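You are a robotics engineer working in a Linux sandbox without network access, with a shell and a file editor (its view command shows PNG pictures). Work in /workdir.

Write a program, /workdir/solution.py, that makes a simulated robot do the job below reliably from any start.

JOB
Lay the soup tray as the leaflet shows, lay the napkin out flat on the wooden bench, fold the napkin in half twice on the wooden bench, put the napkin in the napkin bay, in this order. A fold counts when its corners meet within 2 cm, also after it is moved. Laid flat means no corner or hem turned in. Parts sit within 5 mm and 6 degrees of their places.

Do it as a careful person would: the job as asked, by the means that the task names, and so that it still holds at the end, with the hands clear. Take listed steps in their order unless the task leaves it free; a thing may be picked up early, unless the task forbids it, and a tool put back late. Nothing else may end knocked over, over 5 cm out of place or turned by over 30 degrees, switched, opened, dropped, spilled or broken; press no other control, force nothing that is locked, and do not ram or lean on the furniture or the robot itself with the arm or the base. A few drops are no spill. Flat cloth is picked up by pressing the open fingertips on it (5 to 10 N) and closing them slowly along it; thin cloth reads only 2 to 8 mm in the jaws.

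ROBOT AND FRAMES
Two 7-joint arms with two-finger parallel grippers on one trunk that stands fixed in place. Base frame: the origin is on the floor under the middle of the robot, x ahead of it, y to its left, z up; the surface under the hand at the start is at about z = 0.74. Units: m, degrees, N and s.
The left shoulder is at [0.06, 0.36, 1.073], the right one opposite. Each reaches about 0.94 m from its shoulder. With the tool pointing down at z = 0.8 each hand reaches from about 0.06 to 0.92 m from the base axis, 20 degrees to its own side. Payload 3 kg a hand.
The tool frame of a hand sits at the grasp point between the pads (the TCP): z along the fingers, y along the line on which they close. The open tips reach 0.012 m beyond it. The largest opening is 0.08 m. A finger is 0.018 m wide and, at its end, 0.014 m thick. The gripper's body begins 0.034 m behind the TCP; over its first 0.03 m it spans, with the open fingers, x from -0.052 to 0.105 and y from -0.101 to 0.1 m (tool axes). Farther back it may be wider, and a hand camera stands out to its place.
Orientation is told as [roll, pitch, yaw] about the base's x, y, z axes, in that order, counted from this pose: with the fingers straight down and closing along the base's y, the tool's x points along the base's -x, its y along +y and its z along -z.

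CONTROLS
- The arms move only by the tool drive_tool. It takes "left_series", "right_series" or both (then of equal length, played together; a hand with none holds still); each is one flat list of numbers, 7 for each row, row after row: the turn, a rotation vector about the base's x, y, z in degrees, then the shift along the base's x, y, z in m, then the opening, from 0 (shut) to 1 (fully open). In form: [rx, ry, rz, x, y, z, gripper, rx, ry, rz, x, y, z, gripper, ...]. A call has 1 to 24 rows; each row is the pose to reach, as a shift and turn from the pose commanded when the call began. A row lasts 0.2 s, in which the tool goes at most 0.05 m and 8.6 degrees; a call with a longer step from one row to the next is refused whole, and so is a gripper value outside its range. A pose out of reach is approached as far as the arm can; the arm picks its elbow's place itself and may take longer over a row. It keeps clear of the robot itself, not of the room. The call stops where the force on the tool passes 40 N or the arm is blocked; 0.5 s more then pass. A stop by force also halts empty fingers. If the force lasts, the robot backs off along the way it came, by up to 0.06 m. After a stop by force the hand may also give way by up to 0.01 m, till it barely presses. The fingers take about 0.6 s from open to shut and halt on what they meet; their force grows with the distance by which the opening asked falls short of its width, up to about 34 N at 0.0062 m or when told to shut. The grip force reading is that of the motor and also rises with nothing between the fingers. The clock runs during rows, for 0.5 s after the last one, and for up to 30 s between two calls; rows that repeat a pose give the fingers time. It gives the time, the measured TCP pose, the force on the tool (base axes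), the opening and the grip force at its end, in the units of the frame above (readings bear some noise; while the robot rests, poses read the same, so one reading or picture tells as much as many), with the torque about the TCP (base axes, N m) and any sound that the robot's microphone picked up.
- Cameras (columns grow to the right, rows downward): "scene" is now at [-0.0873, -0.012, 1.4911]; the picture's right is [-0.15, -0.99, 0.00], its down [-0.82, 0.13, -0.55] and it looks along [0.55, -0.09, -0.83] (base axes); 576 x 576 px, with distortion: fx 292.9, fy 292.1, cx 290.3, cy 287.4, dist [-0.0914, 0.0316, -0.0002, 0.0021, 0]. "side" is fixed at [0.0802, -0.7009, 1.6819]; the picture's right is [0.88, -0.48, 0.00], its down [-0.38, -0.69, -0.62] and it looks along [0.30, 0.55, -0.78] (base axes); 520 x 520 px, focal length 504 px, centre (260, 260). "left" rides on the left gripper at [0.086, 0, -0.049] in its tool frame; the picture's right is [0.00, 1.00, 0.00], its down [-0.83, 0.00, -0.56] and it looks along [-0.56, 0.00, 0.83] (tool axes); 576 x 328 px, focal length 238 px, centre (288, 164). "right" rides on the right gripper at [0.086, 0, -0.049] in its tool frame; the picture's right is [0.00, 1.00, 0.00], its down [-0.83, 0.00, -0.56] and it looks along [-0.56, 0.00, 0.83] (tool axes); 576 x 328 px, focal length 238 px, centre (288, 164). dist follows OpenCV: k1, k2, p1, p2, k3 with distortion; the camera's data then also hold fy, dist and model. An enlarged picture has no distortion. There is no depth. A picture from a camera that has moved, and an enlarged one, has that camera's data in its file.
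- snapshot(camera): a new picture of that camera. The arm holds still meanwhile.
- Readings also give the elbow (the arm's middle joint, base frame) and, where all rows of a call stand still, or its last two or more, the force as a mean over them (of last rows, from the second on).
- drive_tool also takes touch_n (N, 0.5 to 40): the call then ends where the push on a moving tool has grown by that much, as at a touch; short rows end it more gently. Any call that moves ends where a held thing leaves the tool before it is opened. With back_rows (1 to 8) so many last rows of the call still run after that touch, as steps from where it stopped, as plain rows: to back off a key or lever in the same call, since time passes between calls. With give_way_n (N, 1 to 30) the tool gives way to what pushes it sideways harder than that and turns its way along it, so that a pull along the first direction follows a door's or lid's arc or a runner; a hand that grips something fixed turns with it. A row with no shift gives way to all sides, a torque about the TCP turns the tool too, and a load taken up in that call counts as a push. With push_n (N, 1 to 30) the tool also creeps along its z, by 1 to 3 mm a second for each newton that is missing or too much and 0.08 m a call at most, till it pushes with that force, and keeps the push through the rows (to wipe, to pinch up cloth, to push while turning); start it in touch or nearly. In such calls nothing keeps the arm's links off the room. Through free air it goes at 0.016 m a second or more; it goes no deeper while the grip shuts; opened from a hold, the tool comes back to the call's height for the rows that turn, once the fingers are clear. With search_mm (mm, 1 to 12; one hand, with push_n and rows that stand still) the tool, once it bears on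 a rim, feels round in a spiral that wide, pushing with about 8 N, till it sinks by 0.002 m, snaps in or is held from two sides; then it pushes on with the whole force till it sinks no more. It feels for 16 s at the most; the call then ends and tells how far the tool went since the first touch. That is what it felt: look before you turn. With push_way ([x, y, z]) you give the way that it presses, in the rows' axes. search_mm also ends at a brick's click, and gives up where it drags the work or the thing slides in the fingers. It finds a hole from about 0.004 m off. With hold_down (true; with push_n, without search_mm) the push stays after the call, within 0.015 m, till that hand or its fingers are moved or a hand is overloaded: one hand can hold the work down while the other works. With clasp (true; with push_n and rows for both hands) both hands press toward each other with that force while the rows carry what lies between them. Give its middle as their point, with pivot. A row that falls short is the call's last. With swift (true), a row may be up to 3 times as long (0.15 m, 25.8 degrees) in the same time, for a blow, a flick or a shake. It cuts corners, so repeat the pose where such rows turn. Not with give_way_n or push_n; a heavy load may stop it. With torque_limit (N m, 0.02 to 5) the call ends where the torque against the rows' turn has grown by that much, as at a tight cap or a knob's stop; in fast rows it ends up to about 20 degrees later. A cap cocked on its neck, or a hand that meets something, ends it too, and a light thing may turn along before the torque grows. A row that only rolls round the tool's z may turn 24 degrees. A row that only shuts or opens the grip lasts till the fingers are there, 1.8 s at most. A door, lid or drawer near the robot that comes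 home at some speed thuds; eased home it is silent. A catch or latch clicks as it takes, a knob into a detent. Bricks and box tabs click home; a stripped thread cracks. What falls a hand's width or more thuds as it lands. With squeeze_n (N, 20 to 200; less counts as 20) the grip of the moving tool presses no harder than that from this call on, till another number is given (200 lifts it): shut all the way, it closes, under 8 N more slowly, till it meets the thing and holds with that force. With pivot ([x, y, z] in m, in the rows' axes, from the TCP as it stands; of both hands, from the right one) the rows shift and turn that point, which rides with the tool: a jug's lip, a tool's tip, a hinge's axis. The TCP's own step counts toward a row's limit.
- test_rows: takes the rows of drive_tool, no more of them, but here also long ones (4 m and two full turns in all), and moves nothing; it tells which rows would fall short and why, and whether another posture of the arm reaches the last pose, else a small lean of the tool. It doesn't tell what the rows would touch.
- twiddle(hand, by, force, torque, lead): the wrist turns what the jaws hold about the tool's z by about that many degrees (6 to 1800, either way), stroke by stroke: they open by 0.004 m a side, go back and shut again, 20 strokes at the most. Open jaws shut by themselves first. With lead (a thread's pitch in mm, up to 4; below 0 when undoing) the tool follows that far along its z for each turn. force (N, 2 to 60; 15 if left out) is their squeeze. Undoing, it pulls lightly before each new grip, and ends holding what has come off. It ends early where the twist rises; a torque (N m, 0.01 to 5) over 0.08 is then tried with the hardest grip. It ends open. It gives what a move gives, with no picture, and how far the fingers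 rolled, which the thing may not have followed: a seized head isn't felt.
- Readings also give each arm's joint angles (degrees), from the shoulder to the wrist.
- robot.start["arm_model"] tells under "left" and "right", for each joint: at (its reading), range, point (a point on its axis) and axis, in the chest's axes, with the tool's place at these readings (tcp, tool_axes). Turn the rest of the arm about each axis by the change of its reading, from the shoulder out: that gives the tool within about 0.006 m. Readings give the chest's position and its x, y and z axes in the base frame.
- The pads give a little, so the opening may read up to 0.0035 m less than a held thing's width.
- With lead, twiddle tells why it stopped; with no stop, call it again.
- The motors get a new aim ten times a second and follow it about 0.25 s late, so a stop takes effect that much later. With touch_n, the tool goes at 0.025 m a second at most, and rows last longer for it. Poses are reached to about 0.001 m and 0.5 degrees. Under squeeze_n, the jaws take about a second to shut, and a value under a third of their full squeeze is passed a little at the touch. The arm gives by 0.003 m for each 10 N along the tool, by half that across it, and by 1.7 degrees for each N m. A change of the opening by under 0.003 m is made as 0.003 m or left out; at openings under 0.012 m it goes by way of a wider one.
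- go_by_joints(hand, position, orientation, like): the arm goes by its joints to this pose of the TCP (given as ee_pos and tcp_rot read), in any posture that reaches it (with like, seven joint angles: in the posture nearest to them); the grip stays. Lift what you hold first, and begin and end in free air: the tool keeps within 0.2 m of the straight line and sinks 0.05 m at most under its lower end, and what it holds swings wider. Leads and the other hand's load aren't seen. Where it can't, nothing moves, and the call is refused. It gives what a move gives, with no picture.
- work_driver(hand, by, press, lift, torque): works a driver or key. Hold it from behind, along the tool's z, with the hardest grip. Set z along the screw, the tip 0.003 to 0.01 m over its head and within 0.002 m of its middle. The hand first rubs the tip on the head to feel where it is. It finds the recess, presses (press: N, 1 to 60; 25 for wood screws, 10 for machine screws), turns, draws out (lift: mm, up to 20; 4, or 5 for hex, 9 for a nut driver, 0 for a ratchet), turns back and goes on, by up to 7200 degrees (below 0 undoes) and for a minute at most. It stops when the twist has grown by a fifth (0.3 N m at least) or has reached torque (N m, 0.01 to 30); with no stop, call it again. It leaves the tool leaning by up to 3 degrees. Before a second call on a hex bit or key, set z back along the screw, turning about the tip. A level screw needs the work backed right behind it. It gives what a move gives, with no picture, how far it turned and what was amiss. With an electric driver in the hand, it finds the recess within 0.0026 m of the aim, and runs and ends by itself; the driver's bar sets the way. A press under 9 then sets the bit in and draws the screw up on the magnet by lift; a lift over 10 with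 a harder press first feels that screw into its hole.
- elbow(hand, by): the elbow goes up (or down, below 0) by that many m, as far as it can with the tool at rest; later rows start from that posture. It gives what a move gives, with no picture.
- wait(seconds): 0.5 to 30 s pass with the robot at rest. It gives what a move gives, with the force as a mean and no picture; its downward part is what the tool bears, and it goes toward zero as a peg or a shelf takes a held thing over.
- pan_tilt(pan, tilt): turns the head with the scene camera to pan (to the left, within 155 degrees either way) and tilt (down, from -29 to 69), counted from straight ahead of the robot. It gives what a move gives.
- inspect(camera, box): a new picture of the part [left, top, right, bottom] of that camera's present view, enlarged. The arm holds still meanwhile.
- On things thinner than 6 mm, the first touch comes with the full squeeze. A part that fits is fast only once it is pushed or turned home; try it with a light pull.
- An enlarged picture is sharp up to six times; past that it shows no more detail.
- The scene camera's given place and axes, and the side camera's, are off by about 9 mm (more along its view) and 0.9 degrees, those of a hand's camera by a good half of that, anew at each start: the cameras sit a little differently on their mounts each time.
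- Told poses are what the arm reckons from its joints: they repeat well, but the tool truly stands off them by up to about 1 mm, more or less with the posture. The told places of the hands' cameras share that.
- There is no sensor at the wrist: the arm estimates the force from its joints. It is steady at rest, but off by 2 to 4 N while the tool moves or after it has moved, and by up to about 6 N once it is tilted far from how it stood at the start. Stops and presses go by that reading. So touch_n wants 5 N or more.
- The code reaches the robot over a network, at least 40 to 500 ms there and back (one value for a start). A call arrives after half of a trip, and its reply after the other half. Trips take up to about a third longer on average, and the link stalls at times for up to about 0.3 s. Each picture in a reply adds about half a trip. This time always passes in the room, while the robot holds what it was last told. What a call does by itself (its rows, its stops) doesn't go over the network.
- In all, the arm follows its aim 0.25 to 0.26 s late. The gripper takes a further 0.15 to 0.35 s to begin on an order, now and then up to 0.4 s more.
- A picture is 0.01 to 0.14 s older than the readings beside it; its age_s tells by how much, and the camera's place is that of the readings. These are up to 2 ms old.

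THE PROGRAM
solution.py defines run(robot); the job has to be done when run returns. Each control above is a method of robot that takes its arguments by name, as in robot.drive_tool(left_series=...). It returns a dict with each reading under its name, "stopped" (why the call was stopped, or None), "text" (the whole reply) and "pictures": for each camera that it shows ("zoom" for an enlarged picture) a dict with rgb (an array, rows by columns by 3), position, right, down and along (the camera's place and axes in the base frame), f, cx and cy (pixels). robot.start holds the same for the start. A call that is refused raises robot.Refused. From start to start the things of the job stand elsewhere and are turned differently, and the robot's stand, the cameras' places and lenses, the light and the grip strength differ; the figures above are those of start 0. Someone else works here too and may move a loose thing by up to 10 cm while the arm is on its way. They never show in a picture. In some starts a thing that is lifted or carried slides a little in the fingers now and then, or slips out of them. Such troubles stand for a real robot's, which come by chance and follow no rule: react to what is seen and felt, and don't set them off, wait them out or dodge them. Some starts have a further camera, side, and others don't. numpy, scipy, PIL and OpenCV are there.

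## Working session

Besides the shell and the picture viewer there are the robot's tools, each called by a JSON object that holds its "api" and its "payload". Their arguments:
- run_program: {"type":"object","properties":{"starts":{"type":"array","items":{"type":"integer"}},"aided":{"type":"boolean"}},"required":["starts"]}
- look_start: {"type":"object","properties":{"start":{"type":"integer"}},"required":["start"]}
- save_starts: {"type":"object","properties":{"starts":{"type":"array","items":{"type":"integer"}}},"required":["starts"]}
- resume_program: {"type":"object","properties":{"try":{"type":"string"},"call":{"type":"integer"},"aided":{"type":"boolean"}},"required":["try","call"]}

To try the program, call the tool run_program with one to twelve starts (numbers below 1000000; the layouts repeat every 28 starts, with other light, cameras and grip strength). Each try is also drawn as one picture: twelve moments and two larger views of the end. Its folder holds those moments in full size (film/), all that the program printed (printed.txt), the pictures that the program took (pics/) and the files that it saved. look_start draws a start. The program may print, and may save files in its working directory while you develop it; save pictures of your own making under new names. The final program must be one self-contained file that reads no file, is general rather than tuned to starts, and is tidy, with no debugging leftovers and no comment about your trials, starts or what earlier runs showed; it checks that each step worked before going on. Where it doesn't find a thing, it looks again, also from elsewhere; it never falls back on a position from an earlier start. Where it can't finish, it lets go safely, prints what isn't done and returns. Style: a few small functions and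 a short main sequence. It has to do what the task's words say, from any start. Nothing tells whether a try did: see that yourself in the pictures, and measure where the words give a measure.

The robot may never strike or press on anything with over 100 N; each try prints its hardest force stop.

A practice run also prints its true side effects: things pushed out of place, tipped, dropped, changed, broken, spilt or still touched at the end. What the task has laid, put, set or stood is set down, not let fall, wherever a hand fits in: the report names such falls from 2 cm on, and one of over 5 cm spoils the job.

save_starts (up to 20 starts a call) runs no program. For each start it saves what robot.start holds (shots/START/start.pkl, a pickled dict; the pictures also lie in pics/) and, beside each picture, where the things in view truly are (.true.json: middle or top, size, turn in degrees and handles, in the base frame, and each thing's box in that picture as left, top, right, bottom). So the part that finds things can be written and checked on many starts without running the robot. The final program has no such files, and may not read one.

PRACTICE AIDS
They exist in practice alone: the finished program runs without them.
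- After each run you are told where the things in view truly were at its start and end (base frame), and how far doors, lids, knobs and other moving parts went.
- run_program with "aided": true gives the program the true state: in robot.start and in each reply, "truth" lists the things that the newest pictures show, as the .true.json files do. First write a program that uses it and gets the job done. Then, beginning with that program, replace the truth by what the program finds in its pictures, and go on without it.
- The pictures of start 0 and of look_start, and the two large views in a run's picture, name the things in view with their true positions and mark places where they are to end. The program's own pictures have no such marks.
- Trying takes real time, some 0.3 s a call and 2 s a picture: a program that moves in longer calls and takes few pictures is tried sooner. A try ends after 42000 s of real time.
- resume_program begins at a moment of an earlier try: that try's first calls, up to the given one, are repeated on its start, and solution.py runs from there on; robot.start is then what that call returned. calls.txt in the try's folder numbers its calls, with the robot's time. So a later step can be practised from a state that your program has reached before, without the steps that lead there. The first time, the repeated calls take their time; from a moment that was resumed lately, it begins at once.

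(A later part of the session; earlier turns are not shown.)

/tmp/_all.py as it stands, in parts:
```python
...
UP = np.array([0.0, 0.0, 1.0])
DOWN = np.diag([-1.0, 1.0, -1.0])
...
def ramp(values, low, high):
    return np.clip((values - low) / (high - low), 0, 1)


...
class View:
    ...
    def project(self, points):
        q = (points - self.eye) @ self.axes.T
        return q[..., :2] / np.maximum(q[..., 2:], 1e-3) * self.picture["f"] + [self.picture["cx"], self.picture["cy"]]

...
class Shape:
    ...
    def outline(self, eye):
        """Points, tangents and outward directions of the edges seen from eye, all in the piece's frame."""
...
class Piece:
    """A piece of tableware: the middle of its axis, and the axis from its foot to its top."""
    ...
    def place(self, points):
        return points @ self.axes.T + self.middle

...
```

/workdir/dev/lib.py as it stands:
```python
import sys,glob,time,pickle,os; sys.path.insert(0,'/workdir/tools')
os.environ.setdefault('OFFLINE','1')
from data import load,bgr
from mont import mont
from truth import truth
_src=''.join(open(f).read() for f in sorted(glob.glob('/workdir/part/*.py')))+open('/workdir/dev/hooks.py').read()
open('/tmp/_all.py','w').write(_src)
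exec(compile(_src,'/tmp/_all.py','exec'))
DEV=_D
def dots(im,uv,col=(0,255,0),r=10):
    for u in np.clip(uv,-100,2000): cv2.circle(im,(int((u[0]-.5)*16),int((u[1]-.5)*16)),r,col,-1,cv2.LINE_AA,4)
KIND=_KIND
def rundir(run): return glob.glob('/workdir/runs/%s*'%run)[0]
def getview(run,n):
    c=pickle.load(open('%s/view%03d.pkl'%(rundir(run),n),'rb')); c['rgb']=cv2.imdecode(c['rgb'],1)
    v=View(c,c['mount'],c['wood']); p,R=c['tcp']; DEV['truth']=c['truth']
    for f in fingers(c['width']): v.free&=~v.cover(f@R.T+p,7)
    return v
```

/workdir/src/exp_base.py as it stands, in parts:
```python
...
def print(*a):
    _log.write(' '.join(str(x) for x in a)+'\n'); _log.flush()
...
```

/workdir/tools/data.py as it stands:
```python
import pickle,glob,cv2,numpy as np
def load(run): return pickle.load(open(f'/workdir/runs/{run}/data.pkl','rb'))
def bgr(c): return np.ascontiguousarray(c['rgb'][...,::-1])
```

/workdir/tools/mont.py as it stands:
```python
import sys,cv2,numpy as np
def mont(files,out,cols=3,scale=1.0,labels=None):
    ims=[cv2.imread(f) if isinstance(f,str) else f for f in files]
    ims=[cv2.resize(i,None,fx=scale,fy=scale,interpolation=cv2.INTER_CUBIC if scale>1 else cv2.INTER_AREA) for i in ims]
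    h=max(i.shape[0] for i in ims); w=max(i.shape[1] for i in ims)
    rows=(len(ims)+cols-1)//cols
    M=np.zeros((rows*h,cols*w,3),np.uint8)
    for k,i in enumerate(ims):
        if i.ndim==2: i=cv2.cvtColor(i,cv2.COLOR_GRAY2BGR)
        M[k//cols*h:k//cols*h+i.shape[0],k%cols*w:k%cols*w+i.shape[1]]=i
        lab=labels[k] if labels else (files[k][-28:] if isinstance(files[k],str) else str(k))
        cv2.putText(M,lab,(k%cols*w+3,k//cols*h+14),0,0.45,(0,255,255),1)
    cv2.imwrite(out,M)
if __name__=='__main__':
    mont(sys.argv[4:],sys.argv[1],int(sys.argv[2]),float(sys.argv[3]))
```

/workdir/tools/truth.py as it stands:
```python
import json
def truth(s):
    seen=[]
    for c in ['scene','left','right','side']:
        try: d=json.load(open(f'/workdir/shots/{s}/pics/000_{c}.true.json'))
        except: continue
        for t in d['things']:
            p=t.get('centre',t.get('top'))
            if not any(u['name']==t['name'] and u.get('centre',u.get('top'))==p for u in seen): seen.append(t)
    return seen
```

{"api": "run_program", "payload": {"starts": [0,3], "aided": true}}

```text
start 0: the program ran to its end; ended at 279 s after 133 calls; force stops 0; side effects: none; picture: runs/039_start0/film.png
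truly, at the start (base frame, m): soup tray middle [0.437, -0.112, 0.751], turned 179.0 degrees; straw bowl stand middle [0.308, -0.379, 0.762], turned -90.0 degrees; clay soup bowl middle [0.313, -0.507, 0.781], turned -90.0 degrees; soup bowl lid middle [0.423, -0.463, 0.771], turned -90.0 degrees; sauce dish middle [0.555, -0.424, 0.767], turned -90.0 degrees; sauce dish middle [0.556, -0.514, 0.767], turned -90.0 degrees; sauce dish middle [0.459, -0.584, 0.762], turned 88.0 degrees; cork coaster middle [0.414, -0.359, 0.757], turned -90.0 degrees; red clay tumbler middle [0.498, -0.358, 0.786], turned -90.0 degrees; salt shaker middle [0.662, -0.369, 0.769], turned -43.0 degrees; napkin middle [0.795, 0.342, 0.754], its own corners [[0.754, 0.314, 0.741], [0.715, 0.382, 0.741], [0.784, 0.447, 0.75], [0.878, 0.253, 0.741]], 35% lying open; wooden bench top [0.63, -0.1, 0.74], turned -90.0 degrees; napkin bay top [0.499, -0.066, 0.746], turned 179.0 degrees; tray leaflet middle [0.782, -0.052, 0.873], turned -92.0 degrees; table ware board middle [0.42, -0.445, 0.745], turned -90.0 degrees
truly, at the end (base frame, m): soup tray middle [0.437, -0.112, 0.751], turned 179.0 degrees; straw bowl stand middle [0.308, -0.379, 0.762], turned -90.0 degrees; clay soup bowl middle [0.313, -0.507, 0.781], turned -90.0 degrees; soup bowl lid middle [0.423, -0.463, 0.771], turned -90.0 degrees; sauce dish middle [0.555, -0.424, 0.767], turned -90.0 degrees; sauce dish middle [0.556, -0.514, 0.767], turned -90.0 degrees; sauce dish middle [0.459, -0.584, 0.762], turned 88.0 degrees; cork coaster middle [0.335, -0.138, 0.756], turned -80.0 degrees; red clay tumbler middle [0.498, -0.358, 0.786], turned -90.0 degrees; salt shaker middle [0.662, -0.369, 0.769], turned -43.0 degrees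; napkin middle [0.795, 0.342, 0.754], its own corners [[0.754, 0.314, 0.741], [0.715, 0.382, 0.741], [0.784, 0.447, 0.75], [0.878, 0.253, 0.741]], 35% lying open; wooden bench top [0.63, -0.1, 0.74], turned -90.0 degrees; napkin bay top [0.499, -0.066, 0.746], turned 179.0 degrees; table ware board middle [0.42, -0.445, 0.745], turned -90.0 degrees; yellow t-shirt middle [0.769, -0.635, 0.775], its own corners (two of the hem, then the upper outer ends) [[0.689, -0.63, 0.742], [0.764, -0.612, 0.741], [0.786, -0.733, 0.741], [0.709, -0.562, 0.743]], the middle of its top edge [0.861, -0.687, 0.742], 17% lying open
Not done: the coaster could not be put in its place

start 3: the program ran to its end; ended at 286 s after 140 calls; force stops 0; side effects: none; picture: runs/039_start3/film.png
truly, at the start (base frame, m): soup tray middle [0.492, -0.069, 0.751], turned -87.0 degrees; straw bowl stand middle [0.356, -0.434, 0.762], turned 20.0 degrees; clay soup bowl middle [0.339, -0.6, 0.781], turned -91.0 degrees; soup bowl lid middle [0.493, -0.513, 0.771], turned -90.0 degrees; sauce dish middle [0.715, -0.531, 0.757], turned -73.0 degrees; sauce dish middle [0.625, -0.565, 0.767], turned -90.0 degrees; sauce dish middle [0.548, -0.585, 0.767], turned -90.0 degrees; cork coaster middle [0.484, -0.409, 0.757], turned -90.0 degrees; red clay tumbler middle [0.7, -0.407, 0.776], turned 179.0 degrees; salt shaker middle [0.556, -0.427, 0.779], turned 12.0 degrees; napkin middle [0.81, 0.344, 0.754], its own corners [[0.778, 0.307, 0.741], [0.721, 0.362, 0.741], [0.821, 0.453, 0.741], [0.91, 0.265, 0.741]], 38% lying open; wooden bench top [0.68, -0.15, 0.74], turned -90.0 degrees; napkin bay top [0.442, -0.009, 0.746], turned -87.0 degrees; table ware board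 middle [0.49, -0.495, 0.745], turned -90.0 degrees; tray leaflet middle [0.817, -0.114, 0.873], turned -82.0 degrees
truly, at the end (base frame, m): soup tray middle [0.492, -0.069, 0.751], turned -87.0 degrees; straw bowl stand middle [0.356, -0.434, 0.762], turned 20.0 degrees; clay soup bowl middle [0.339, -0.6, 0.781], turned -91.0 degrees; soup bowl lid middle [0.493, -0.513, 0.771], turned -90.0 degrees; sauce dish middle [0.715, -0.531, 0.757], turned -73.0 degrees; sauce dish middle [0.625, -0.565, 0.767], turned -90.0 degrees; sauce dish middle [0.548, -0.585, 0.767], turned -90.0 degrees; cork coaster middle [0.525, -0.176, 0.756], turned 4.0 degrees; red clay tumbler middle [0.7, -0.407, 0.776], turned 179.0 degrees; salt shaker middle [0.556, -0.427, 0.779], turned 12.0 degrees; napkin middle [0.81, 0.344, 0.754], its own corners [[0.778, 0.307, 0.741], [0.721, 0.362, 0.741], [0.821, 0.453, 0.741], [0.91, 0.265, 0.741]], 38% lying open; wooden bench top [0.68, -0.15, 0.74], turned -90.0 degrees; napkin bay top [0.442, -0.009, 0.746], turned -87.0 degrees; table ware board middle [0.49, -0.495, 0.745], turned -90.0 degrees
Not done: the coaster could not be put in its place
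```

```bash
cd /workdir; head -60 runs/039_start0/log.txt | cut -c1-210
```

```text
  go t=3.4 r=6   (l [0.4199 0.559 1.02] [-0.1 0.1 0] err 1.1 [1.4 -0.6 -0.9] 0.08 0.1)
  go t=5.4 r=10   (r [0.4935 -0.0498 1.131] [0 34 -0.1] err 0.4 [0.5 -0.9 0.3] 0.08 0)
  view 1 right [17.4 15.3 13.2 89 13.9 105.5 31.4]
tray searched [0.434 -0.109 179.5] 0.9305
  go t=11.0 r=21   (r [0.438 -0.1315 0.994] [-0.1 19.1 100] err 0.3 [1 -0.3 1.1] 0.08 0)
  view 2 right [19.4 -7.8 17.4 138.6 -17.3 58.6 -53.3]
  go t=16.5 r=32   (r [0.4261 -0.0954 0.9195] [1.3 12.4 -53.4] err 0.5 [1 -0.5 -0.3] 0.08 0)
  go t=17.3 r=34   (r [0.4254 -0.0942 0.9163] [-0.1 13.7 -60.3] err 0.5 [-0.3 -0.8 -0.1] 0.08 0)
  view 3 right [14 -0.9 19.4 145.8 23.9 36.7 74.2]
  tray [0.4379 -0.1134 179.7] q 0.90 [-0.11 -0.32 -0.23 -1.66 2.7 0.25] ((0.437 -0.112 0.751) 179)
  go t=20.3 r=40   (r [0.4779 -0.0195 1.075] [-0.1 -7.8 0.4] err 0.7 [0.7 -0.7 -0.6] 0.08 0)
  view 4 right [17.3 -5 22.7 125 -3.9 53.6 41.8]
  go t=22.8 r=45   (r [0.4771 -0.1991 1.075] [0.3 -7.9 -0.1] err 0.9 [-0.7 -0.1 -0.9] 0.08 0.1)
  view 5 right [11.7 -21.6 9.7 142.6 1.3 51.3 20.4]
  leaflet [0.684 0.058 -3] [-0.0016 0.1066 -1]
  go t=27.2 r=55   (r [0.4798 -0.5711 1.059] [0 8.9 90.3] err 0.9 [1 1.5 0.4] 0.08 0.1)
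  view 6 right [7.7 -16.5 -30.5 136.9 -20.1 55.7 -101.2]
  go t=30.9 r=62   (r [0.5245 -0.4694 1.071] [-0.4 34.1 -0.4] err 0.9 [-0.2 -0.7 -0.5] 0.08 0)
  view 7 right [9.5 10 -21.4 104.6 -3.7 99.5 -11.9]
  go t=34.0 r=69   (r [0.4456 -0.376 1.059] [0.2 8.8 -69.8] err 0.4 [0.9 -0.4 -0.8] 0.08 0.1)
  view 8 right [9.6 -26.4 -14.4 146.1 2 62.9 65.6]
  candidate lid [0.4242 -0.4638 0.7702] tilt 0.8 m 0.96 c 0.91  true err [1.2 -0.8 -0.8] tilt 0
  candidate lid [0.3142 -0.5087 0.8176] tilt 4.7 m 0.64 c 0.91  true err [-108.8 -45.7 46.6] tilt 0
  candidate lid [0.753 -0.1858 0.7662] tilt 2.3 m 0.39 c 0.72  true err [330 277.2 -4.8] tilt 0
  candidate bowl [0.3131 -0.5091 0.7807] tilt 0.4 m 0.72 c 0.91  true err [0.1 -2.1 -0.3] tilt 0
  candidate bowl [0.2194 -0.3805 0.7801] tilt 25.6 m 0.14 c 0.43  true err [-93.6 126.5 -0.9] tilt 0
  candidate bowl [0.7065 -0.2043 0.791] tilt 21.2 m 0.20 c 0.30  true err [393.5 302.7 10] tilt 0
  candidate tumbler [0.499 -0.3581 0.7831] tilt 1.2 m 0.59 c 0.82  true err [1 -0.1 -2.9] tilt 0
  candidate tumbler [0.499 -0.3581 0.7831] tilt 1.3 m 0.59 c 0.82  true err [1 -0.1 -2.9] tilt 0
  candidate tumbler [0.5634 -0.1899 0.7627] tilt 79.2 m 0.37 c 0.03  true err [65.4 168.1 -23.3] tilt 0
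  candidate stand [0.3071 -0.3806 0.7616] tilt 1.5 m 0.68 c 0.95  true err [-0.9 -1.6 -0.4] tilt 0
  candidate stand [0.2916 -0.4502 0.7574] tilt 3.6 m 0.27 c 0.81  true err [-16.4 -71.2 -4.6] tilt 0
  candidate stand [0.4998 -0.4184 0.7601] tilt 17.5 m 0.21 c 0.89  true err [191.8 -39.4 -1.9] tilt 0
  candidate coaster [0.4132 -0.3597 0.7556] tilt 2.3 m 0.58 c 0.89  true err [-0.8 -0.7 -1.4] tilt 0
  candidate coaster [0.3157 -0.2248 0.7334] tilt 23.8 m 0.35 c 0.22  true err [-98.3 134.2 -23.6] tilt 0
  candidate coaster [0.2831 -0.1376 0.7501] tilt 16.1 m 0.23 c 0.24  true err [-130.9 221.4 -6.9] tilt 0
  candidate shaker [0.6635 -0.369 0.7678] tilt 0.5 m 0.77 c 0.22  true err [1.5 0 -1.2] tilt 0
  candidate shaker [0.7873 -0.2625 0.7629] tilt 94.7 m 0.37 c 0.27  true err [125.3 106.5 -6.1] tilt 0
  candidate shaker [0.677 -0.3686 0.7689] tilt 90.3 m 0.29 c 0.21  true err [15 0.4 -0.1] tilt 0
  candidate dish [0.5567 -0.5149 0.7658] tilt 1.1 m 0.79 c 0.83  true err [0.7 -0.9 -1.2] tilt 0
  candidate dish [0.556 -0.4251 0.766] tilt 1.9 m 0.78 c 0.84  true err [1 -1.1 -1] tilt 0
  candidate dish [0.4607 -0.5849 0.7605] tilt 20.5 m 0.70 c 0.82  true err [1.7 -0.9 -1.5] tilt 19
  candidate dish [0.1928 -0.3523 0.7654] tilt 62.1 m 0.41 c 0.56  true err [-266.2 231.7 3.4] tilt 19
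  candidate dish [0.7761 -0.207 0.7615] tilt 65.9 m 0.44 c 0.42  true err [221.1 217 -5.5] tilt 0
  go t=55.8 r=128   (r [0.4339 -0.352 0.9841] [-0.1 29 19.9] err 0.6 [0.1 -0.3 0.7] 0.08 0)
  view 9 right [21.4 -6.3 -16.3 137 -9 77.6 -10.1]
  again lid [0.4252 -0.4636 0.7706] tilt 0.7 m 0.92 c 0.84 (moved [0.9 0.2 0.4]) true err [2.2 -0.6 -0.4] tilt 0
  again bowl [0.3143 -0.5092 0.7811] tilt 0.4 m 0.83 c 0.94 (moved [1.2 -0.1 0.4]) true err [1.3 -2.2 0.1] tilt 0
  again tumbler [0.5005 -0.3585 0.7829] tilt 1.1 m 0.83 c 0.76 (moved [1.5 -0.4 -0.2]) true err [2.5 -0.5 -3.1] tilt 0
  again stand [0.2965 -0.3809 0.7364] tilt 1.5 m 0.55 c 0.93 (moved [-10.6 -0.4 -25.2]) true err [-11.5 -1.9 -25.6] tilt 0
  again coaster [0.4099 -0.3586 0.7797] tilt 2.1 m 0.57 c 0.78 (moved [-3.4 1 24.1]) true err [-4.1 0.4 22.7] tilt 0
  again dish [0.5583 -0.5154 0.7661] tilt 0.9 m 0.78 c 0.83 (moved [1.6 -0.5 0.2]) true err [2.3 -1.4 -0.9] tilt 0
  again dish [0.4607 -0.5848 0.7623] tilt 18.7 m 0.72 c 0.82 (moved [0.1 0 1.8]) true err [1.7 -0.8 0.3] tilt 19
  go t=59.0 r=135   (r [0.307 -0.4803 1.058] [-0.2 9.2 90.2] err 0.7 [0.7 0.6 -0.3] 0.08 0)
  view 10 right [14.9 -63.9 -31.1 164.2 -37.7 78.7 -81.7]
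  go t=63.3 r=144   (r [0.3511 -0.3816 1.071] [-0.2 34.1 -0.3] err 1.1 [-0.3 -0.9 1.2] 0.08 0)
  view 11 right [8.9 -22.8 -10.9 139.9 -4.2 96.7 1.2]
  go t=67.1 r=152   (r [0.2724 -0.2865 1.059] [0.2 8.6 -70] err 0.5 [0.8 0.6 0.9] 0.08 0)
  view 12 right [-2.3 -66.7 12.5 168.9 20 80.4 68.6]
  candidate stand [0.3081 -0.3797 0.7608] tilt 1.8 m 0.58 c 0.89  true err [0.1 -0.7 -1.2] tilt 0
```

```bash
cd /workdir; grep -v candidate runs/039_start0/log.txt | sed -n '40,85p' | cut -c1-200; grep -h -E 'leaflet|  tray|local|held|set down|gripped' runs/039_start3/log.txt; grep -h 'again coaster' runs/039*/log.txt | cut -c1-150
```

```text
  view 13 right [19.1 1.6 -16.9 158.1 -11.5 27.9 -28.8]
  again coaster [0.4127 -0.3616 0.7609] tilt 14.3 m 0.58 c 0.83 (moved [-1.8 -2.5 4.8]) true err [-1.3 -2.6 3.9] tilt 0
plan coaster 1.919 ([0.4106 -0.3614 0.7729] (29.38 47.5 [-0.0804 -0.0669 0]) 0.076 [0.3327 -0.1409 0.7535] 0.0001146 (30 82.83 [-0.1047 0.1814 0]))
  go t=79.4 r=183   (r [0.4087 -0.3581 0.809] [-5.9 -1.2 29.4] err 0.4 [0.1 0 0.6] 0.076 0)
  go t=80.6 r=186  {'touch_n': 8} (r [0.4095 -0.3598 0.7923] [-5.9 -1.1 29.3] err 0.5 [-0.8 -0.2 0.6] 0.076 0.1)
  go t=82.0 r=189  {'touch_n': 7} (r [0.4105 -0.3612 0.7732] [-5.9 -1 29.9] err 0.4 [0.1 0.7 1.3] 0.076 0.1)
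  go t=83.1 r=194   (r [0.4106 -0.3612 0.7733] [-5.9 -1 29.9] err 0.1 [0.2 0.6 1.3] 0.0581 0.4)
  go t=84.7 r=200   (r [0.4106 -0.3612 0.7733] [-5.9 -1 29.9] err 0 [0.2 0.5 1.3] 0.0557 33.8)
gripped coaster 0.0557 33.8
  go t=86.9 r=210   (r [0.3335 -0.1399 0.8259] [0.1 12 29.7] err 0.5 [1 -0.3 0.4] 0.0557 33.4)
  view 14 right [35 4 3.4 156.9 3.3 31 5.7]
  held coaster seen-model [-3.3 0.9 3.8] turn 7.0 m 0.64 true-model [-7.1 0.3 2]
  local [0.4379 -0.1131 179.7] q 0.79  ((0.437 -0.112 0.751) 179)
  go t=88.4 r=216   (r [0.3341 -0.1405 0.7801] [-0.2 11.8 30.1] err 0.6 [-0.9 -1.2 1.9] 0.0557 33.8)
  go t=89.8 r=221 stopped in row 4 (right hand): the force on the tool changed by as much as was asked; the commanded pose now lies on the row's line, as far along as the tool got {'touch_n': 7} (r [0
set down coaster 0.01092 [0.0004 -0.0005 0.0109]
  go t=91.5 r=225   (r [0.3342 -0.1405 0.777] [0.1 12.2 30.1] err 0.1 [0.6 -0.2 0.2] 0.0666 0.1)
  go t=92.5 r=227   (r [0.334 -0.1409 0.8023] [0.1 12.1 30.1] err 0.6 [0.1 0 0.1] 0.0666 0)
  go t=93.8 r=231   (r [0.3415 -0.135 0.8356] [-0.3 9 30.1] err 0.5 [0.1 0.3 -1] 0.0796 0.1)
  view 15 right [39.7 2.3 -1.2 157.4 2.2 29.2 6.4]
  again coaster [0.3335 -0.1409 0.7647] tilt 18.2 m 0.60 c 0.81 (moved [0.7 -0.3 11.2]) true err [-4.5 -3.9 7.7] tilt 8
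  go t=95.4 r=234   (r [0.3548 -0.1335 0.9845] [0.1 28.7 20] err 0.4 [-0.7 -2 0] 0.0796 0)
  view 16 right [36.6 -6.7 -2.5 137.5 6.8 77.1 11.1]
  again lid [0.4166 -0.4501 0.7794] tilt 7.2 m 0.81 c 0.86 (moved [-7.6 13.8 9.2]) true err [-6.4 12.9 8.4] tilt 0
  again tumbler [0.5024 -0.3614 0.7832] tilt 0.8 m 0.81 c 0.89 (moved [3.4 -3.3 0]) true err [4.4 -3.4 -2.8] tilt 0
  again stand [0.3066 -0.3799 0.7588] tilt 7.7 m 0.51 c 0.85 (moved [-1.6 -0.2 -2]) true err [-1.4 -0.9 -3.2] tilt 0
  again coaster [0.3326 -0.1408 0.7943] tilt 13.9 m 0.68 c 0.78 (moved [-0.9 0.1 29.6]) true err [-5.4 -3.8 37.3] tilt 8
  go t=99.6 r=242   (r [0.4251 -0.5637 1.058] [0.1 9.6 89.9] err 1.2 [-0.5 0.3 -0.7] 0.0796 0)
  view 17 right [20.9 -32.9 -43.5 144.6 -35.6 62.4 -90.6]
  go t=103.9 r=252   (r [0.4672 -0.4646 1.072] [-0.2 33.6 -0.3] err 1.2 [-0.7 -1.6 0.6] 0.0796 0.1)
  view 18 right [19.7 -1 -30.8 117.5 -6.6 96.5 -9.5]
  go t=107.6 r=260   (r [0.3908 -0.3688 1.059] [-0.1 9.2 -69.7] err 1.2 [-1 -0.4 0.2] 0.0796 0.1)
  view 19 right [12.5 -38 -17 154.3 -2 65.9 69.9]
plan coaster 3.248 ([0.3399 -0.1528 0.7702] (108 69.26 [0.361 0.1197 0]) 0.076 [0.3327 -0.1409 0.7535] 0.0001146 (30 82.09 [-0.2094 0.3628 0]))
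  go t=117.5 r=285   (r [0.3421 -0.1688 0.8721] [-2.6 5.7 82.5] err 0.6 [-0.5 -0.4 1.3] 0.0796 0.1)
  go t=119.0 r=289   (r [0.3339 -0.1355 0.8414] [0.2 9 108] err 0.5 [-0.5 -0.8 0.8] 0.0796 0)
  view 20 right [60.7 -0.8 -21.3 161.3 -21.1 24.3 -48.9]
  again coaster [0.3385 -0.1456 0.7702] tilt 37.7 m 0.58 c 0.68 (moved [1.1 -0.3 10.6]) true err [0.5 -8.6 13.2] tilt 8
plan coaster 1.677 ([0.3409 -0.1516 0.7811] (113.8 70.49 [0.3212 0.1231 0]) 0.076 [0.3327 -0.1409 0.7535] 0.0001146 (30 82.43 [-0.1571 0.2721 0]))
  go t=122.3 r=297   (r [0.3402 -0.1524 0.8283] [-1.2 -19.9 114.2] err 0.6 [-0.5 -0.1 -0.6] 0.0756 0.1)
  go t=123.9 r=300  {'touch_n': 8} (r [0.3407 -0.1511 0.8019] [-0.9 -19.5 113.7] err 1 [-0.5 -1.1 0.3] 0.0756 0.2)
  go t=125.4 r=304  {'touch_n': 7} (r [0.3405 -0.1517 0.781] [-1 -19.5 114.2] err 0.5 [-0.6 -0.3 0.9] 0.0756 0.1)
  go t=126.6 r=307   (r [0.3406 -0.1517 0.781] [-1 -19.5 114.2] err 0.1 [-0.6 -0.4 0.8] 0.0576 0)
  go t=128.6 r=312   (r [0.3405 -0.1517 0.781] [-1 -19.5 114.2] err 0.1 [-0.6 -0.4 0.9] 0 22.8)
gripped coaster 0 22.8
  go t=130.5 r=316   (r [0.3405 -0.1517 0.781] [-1 -19.5 114.2] err 0 [-0.7 -0.2 0.9] 0.076 0)
  tray [0.4927 -0.0689 273.2] q 0.92 [0.45 0.17 -0.02 -2.42 0.52 -4.28] ((0.492 -0.069 0.751) -87)
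  leaflet [0.718 -0.126 8] [-0.0034 0.0014 0]
gripped coaster 0 31.9
gripped coaster 0.0564 42
  held coaster seen-model [-1.7 -0.2 -0.4] turn 4.6 m 0.41 true-model [-0.4 -0.9 1.6]
  local [0.4918 -0.0684 273.2] q 0.85  ((0.492 -0.069 0.751) -87)
set down coaster 0.01131 [0.0001 -0.0002 0.0113]
gripped coaster 0 32.2
gripped coaster 0 33.1
gripped coaster 0.0561 42.1
  held coaster seen-model [-1.7 0.5 5.4] turn 2.9 m 0.44 true-model [0.5 0.4 1.9]
  local [0.4919 -0.0682 273.2] q 0.83  ((0.492 -0.069 0.751) -87)
set down coaster 0.01479 [-0.0003 -0.0005 0.0148]
  again coaster [0.4099 -0.3586 0.7797] tilt 2.1 m 0.57 c 0.78 (moved [-3.4 1 24.1]) true err [-4.1 0.4 22.7] tilt 0
  again coaster [0.4127 -0.3616 0.7609] tilt 14.3 m 0.58 c 0.83 (moved [-1.8 -2.5 4.8]) true err [-1.3 -2.6 3.9] tilt 0
  again coaster [0.3335 -0.1409 0.7647] tilt 18.2 m 0.60 c 0.81 (moved [0.7 -0.3 11.2]) true err [-4.5 -3.9 7.7] tilt 8
  again coaster [0.3326 -0.1408 0.7943] tilt 13.9 m 0.68 c 0.78 (moved [-0.9 0.1 29.6]) true err [-5.4 -3.8 37.3] tilt 8
  again coaster [0.3385 -0.1456 0.7702] tilt 37.7 m 0.58 c 0.68 (moved [1.1 -0.3 10.6]) true err [0.5 -8.6 13.2] tilt 8
  again coaster [0.3352 -0.1442 0.7705] tilt 30.1 m 0.51 c 0.80 (moved [-3.3 1.4 0.3]) true err [-1.8 -6.2 13.5] tilt 7
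  again coaster [0.3387 -0.1463 0.7723] tilt 37.3 m 0.54 c 0.70 (moved [0.2 -0.7 2.1]) true err [1.7 -8.3 15.3] tilt 7
  again coaster [0.3346 -0.1443 0.7723] tilt 28.5 m 0.54 c 0.79 (moved [-4.1 1.9 -0.1]) true err [-2.4 -6.3 15.3] tilt 7
  again coaster [0.3383 -0.1461 0.7711] tilt 37.9 m 0.54 c 0.72 (moved [-0.4 0.1 -1.2]) true err [1.3 -8.1 14.1] tilt 7
  again coaster [0.3334 -0.1448 0.7715] tilt 29.3 m 0.57 c 0.79 (moved [-4.9 1.3 0.3]) true err [-1.6 -6.8 15.5] tilt 6
  again coaster [0.3375 -0.1488 0.7728] tilt 38.0 m 0.57 c 0.77 (moved [-0.9 -2.7 1.7]) true err [2.5 -10.8 16.8] tilt 6
  again coaster [0.3337 -0.1456 0.773] tilt 36.3 m 0.57 c 0.78 (moved [-3.8 3.2 0.1]) true err [-1.3 -7.6 17] tilt 6
  again coaster [0.338 -0.1488 0.7728] tilt 37.1 m 0.57 c 0.76 (moved [0.5 -0 0]) true err [3 -10.8 16.8] tilt 6
  again coaster [0.4848 -0.4091 0.7593] tilt 6.0 m 0.71 c 0.92 (moved [0.2 0.1 2.6]) true err [0.8 -0.1 2.3] tilt 0
  again coaster [0.4839 -0.4093 0.7597] tilt 38.5 m 0.72 c 0.92 (moved [-0.7 -0 3]) true err [-0.1 -0.3 2.7] tilt 0
  again coaster [0.4823 -0.4031 0.7601] tilt 24.9 m 0.23 c -0.02 (moved [-1.6 6.2 0.4]) true err [27.3 38.9 3.1] tilt 0
  again coaster [0.4544 -0.4413 0.76] tilt 21.3 m 0.64 c 0.85 (moved [-1 2.1 3.3]) true err [-0.6 0.7 3] tilt 0
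  again coaster [0.5252 -0.1752 0.756] tilt 12.1 m 0.67 c 0.86 (moved [-0.5 -3.6 2.5]) true err [-0.8 -0.2 -0] tilt 5
  again coaster [0.5214 -0.1751 0.7997] tilt 8.1 m 0.73 c 0.85 (moved [-3.9 0.1 43.7]) true err [-4.6 -0.1 43.7] tilt 5
  again coaster [0.5309 -0.1814 0.7686] tilt 13.6 m 0.65 c 0.86 (moved [4 -6.2 11.6]) true err [4.9 -6.4 12.6] tilt 5
  again coaster [0.5221 -0.1767 0.8043] tilt 2.2 m 0.57 c 0.80 (moved [-4.5 -1.6 46.8]) true err [-3.9 -1.7 48.3] tilt 5
  again coaster [0.5218 -0.1807 0.767] tilt 5.0 m 0.69 c 0.86 (moved [-4.6 -5.6 9]) true err [-4.2 -5.7 11] tilt 5
  again coaster [0.5209 -0.1765 0.7997] tilt 5.0 m 0.74 c 0.85 (moved [-0.9 4.2 32.7]) true err [-5.1 -1.5 43.7] tilt 5
  again coaster [0.5278 -0.1809 0.7659] tilt 8.9 m 0.62 c 0.80 (moved [0.9 -5.3 9.4]) true err [1.8 -5.9 9.9] tilt 5
  again coaster [0.522 -0.1758 0.8043] tilt 8.9 m 0.61 c 0.83 (moved [-5.8 5.1 38.4]) true err [-3 -4.8 51.3] tilt 0
  again coaster [0.5247 -0.1717 0.7553] tilt 34.3 m 0.70 c 0.84 (moved [-1.2 0.3 0.9]) true err [-0.3 -0.7 2.3] tilt 0
  again coaster [0.5227 -0.18 0.7654] tilt 10.3 m 0.63 c 0.85 (moved [-2.9 -8.5 11.9]) true err [-2.3 -4 9.4] tilt 6
```

```bash
cd /workdir; cat > dev/sv.py <<'E'
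"""sv.py run scale n n n: show views"""
from lib import *
mont([bgr(getview(sys.argv[1],int(n)).picture) for n in sys.argv[3:]],'view/a.png',2 if float(sys.argv[2])>.8 else 3,float(sys.argv[2]),sys.argv[3:])
E
python dev/sv.py 039_start0 1 4 5 9 13 14 15
```

```text
(no output)
```

View /workdir/view/a.png

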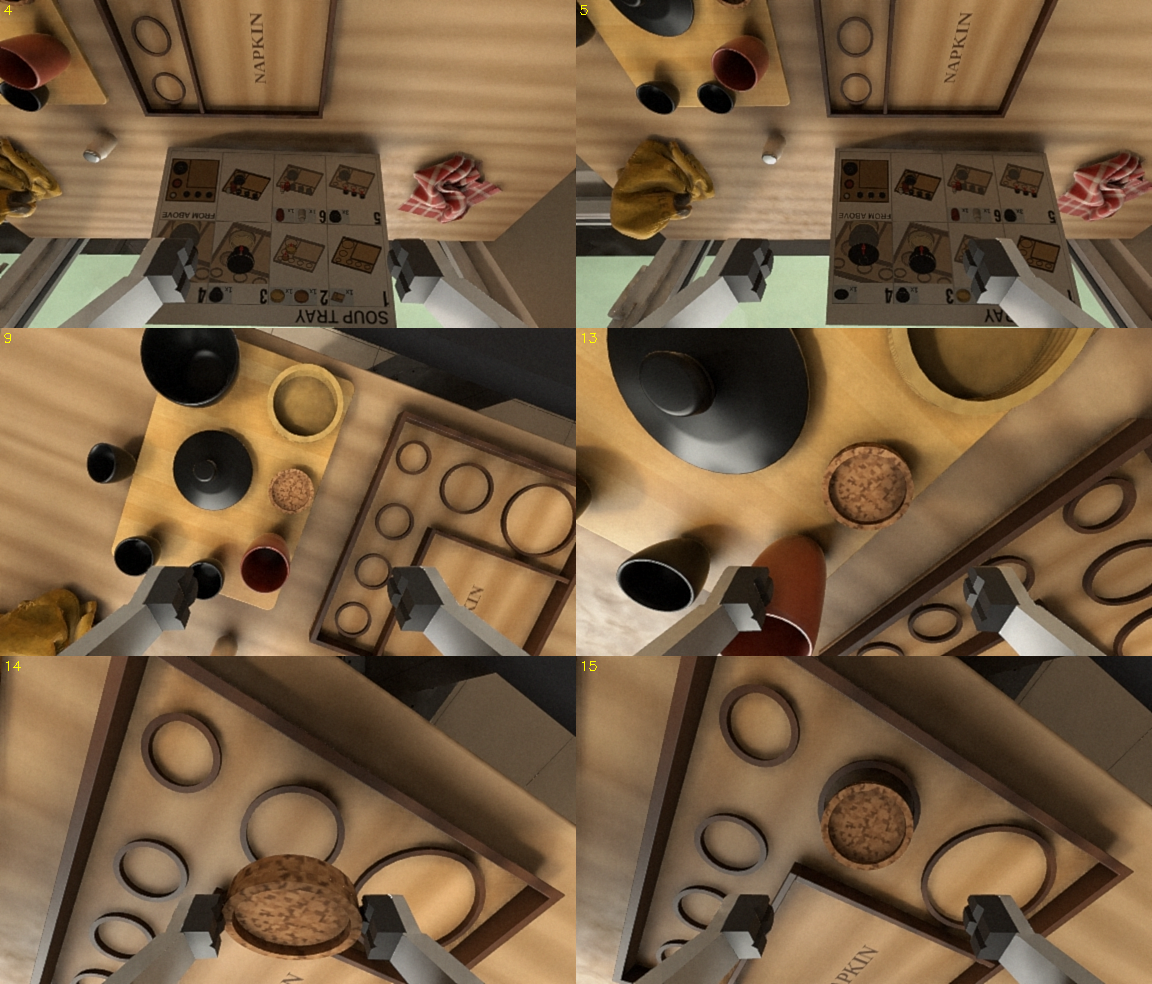

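```bash
cd /workdir; cat > dev/t9.py <<'E'
from lib import *
ims=[]
def over(v,p,half=80,k=3):
    im=cv2.resize(bgr(v.picture),None,fx=k,fy=k,interpolation=cv2.INTER_CUBIC)
    P=p.shape.outline((v.eye-p.middle)@p.axes)[0]
    dots(im,v.project(p.place(P))*k,r=14)
    c=np.int32(v.project(p.middle)*k); im=cv2.copyMakeBorder(im,*[half*k]*4,0)
    return im[c[1]:c[1]+2*half*k,c[0]:c[0]+2*half*k]
for n in (13,14):
    v=getview('039_start0',n); t=[t for t in DEV['truth'] if 'coaster' in t['name']][0]; print(t)
    ax=UP if n==13 else v.picture['tcp'][1]@(getview('039_start0',13) and (Rot.from_euler('xyz',[-5.9,-1,29.9],degrees=True).as_matrix()@DOWN).T@UP)
    ims.append(over(v,Piece('coaster',t['centre'],ax),96))
for n in (4,):
    v=getview('039_start0',n)
    ims+=[np.uint8(255*ramp(v.tint.sum(2),-0.4,0.2)),np.uint8(255*ramp(v.light,-2,0.3))]
mont(ims,'view/a.png',2,1)
E
python dev/t9.py
```

```text
{'name': 'cork coaster', 'centre': [0.414, -0.359, 0.757], 'size': [0.058, 0.058, 0.015], 'yaw': -90.0, 'tilt': 0, 'foot_top_z': [0.75, 0.765]}
{'name': 'cork coaster', 'centre': [0.338, -0.137, 0.81], 'size': [0.058, 0.058, 0.015], 'yaw': -79.0, 'tilt': 14, 'foot_top_z': [0.795, 0.824]}
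```

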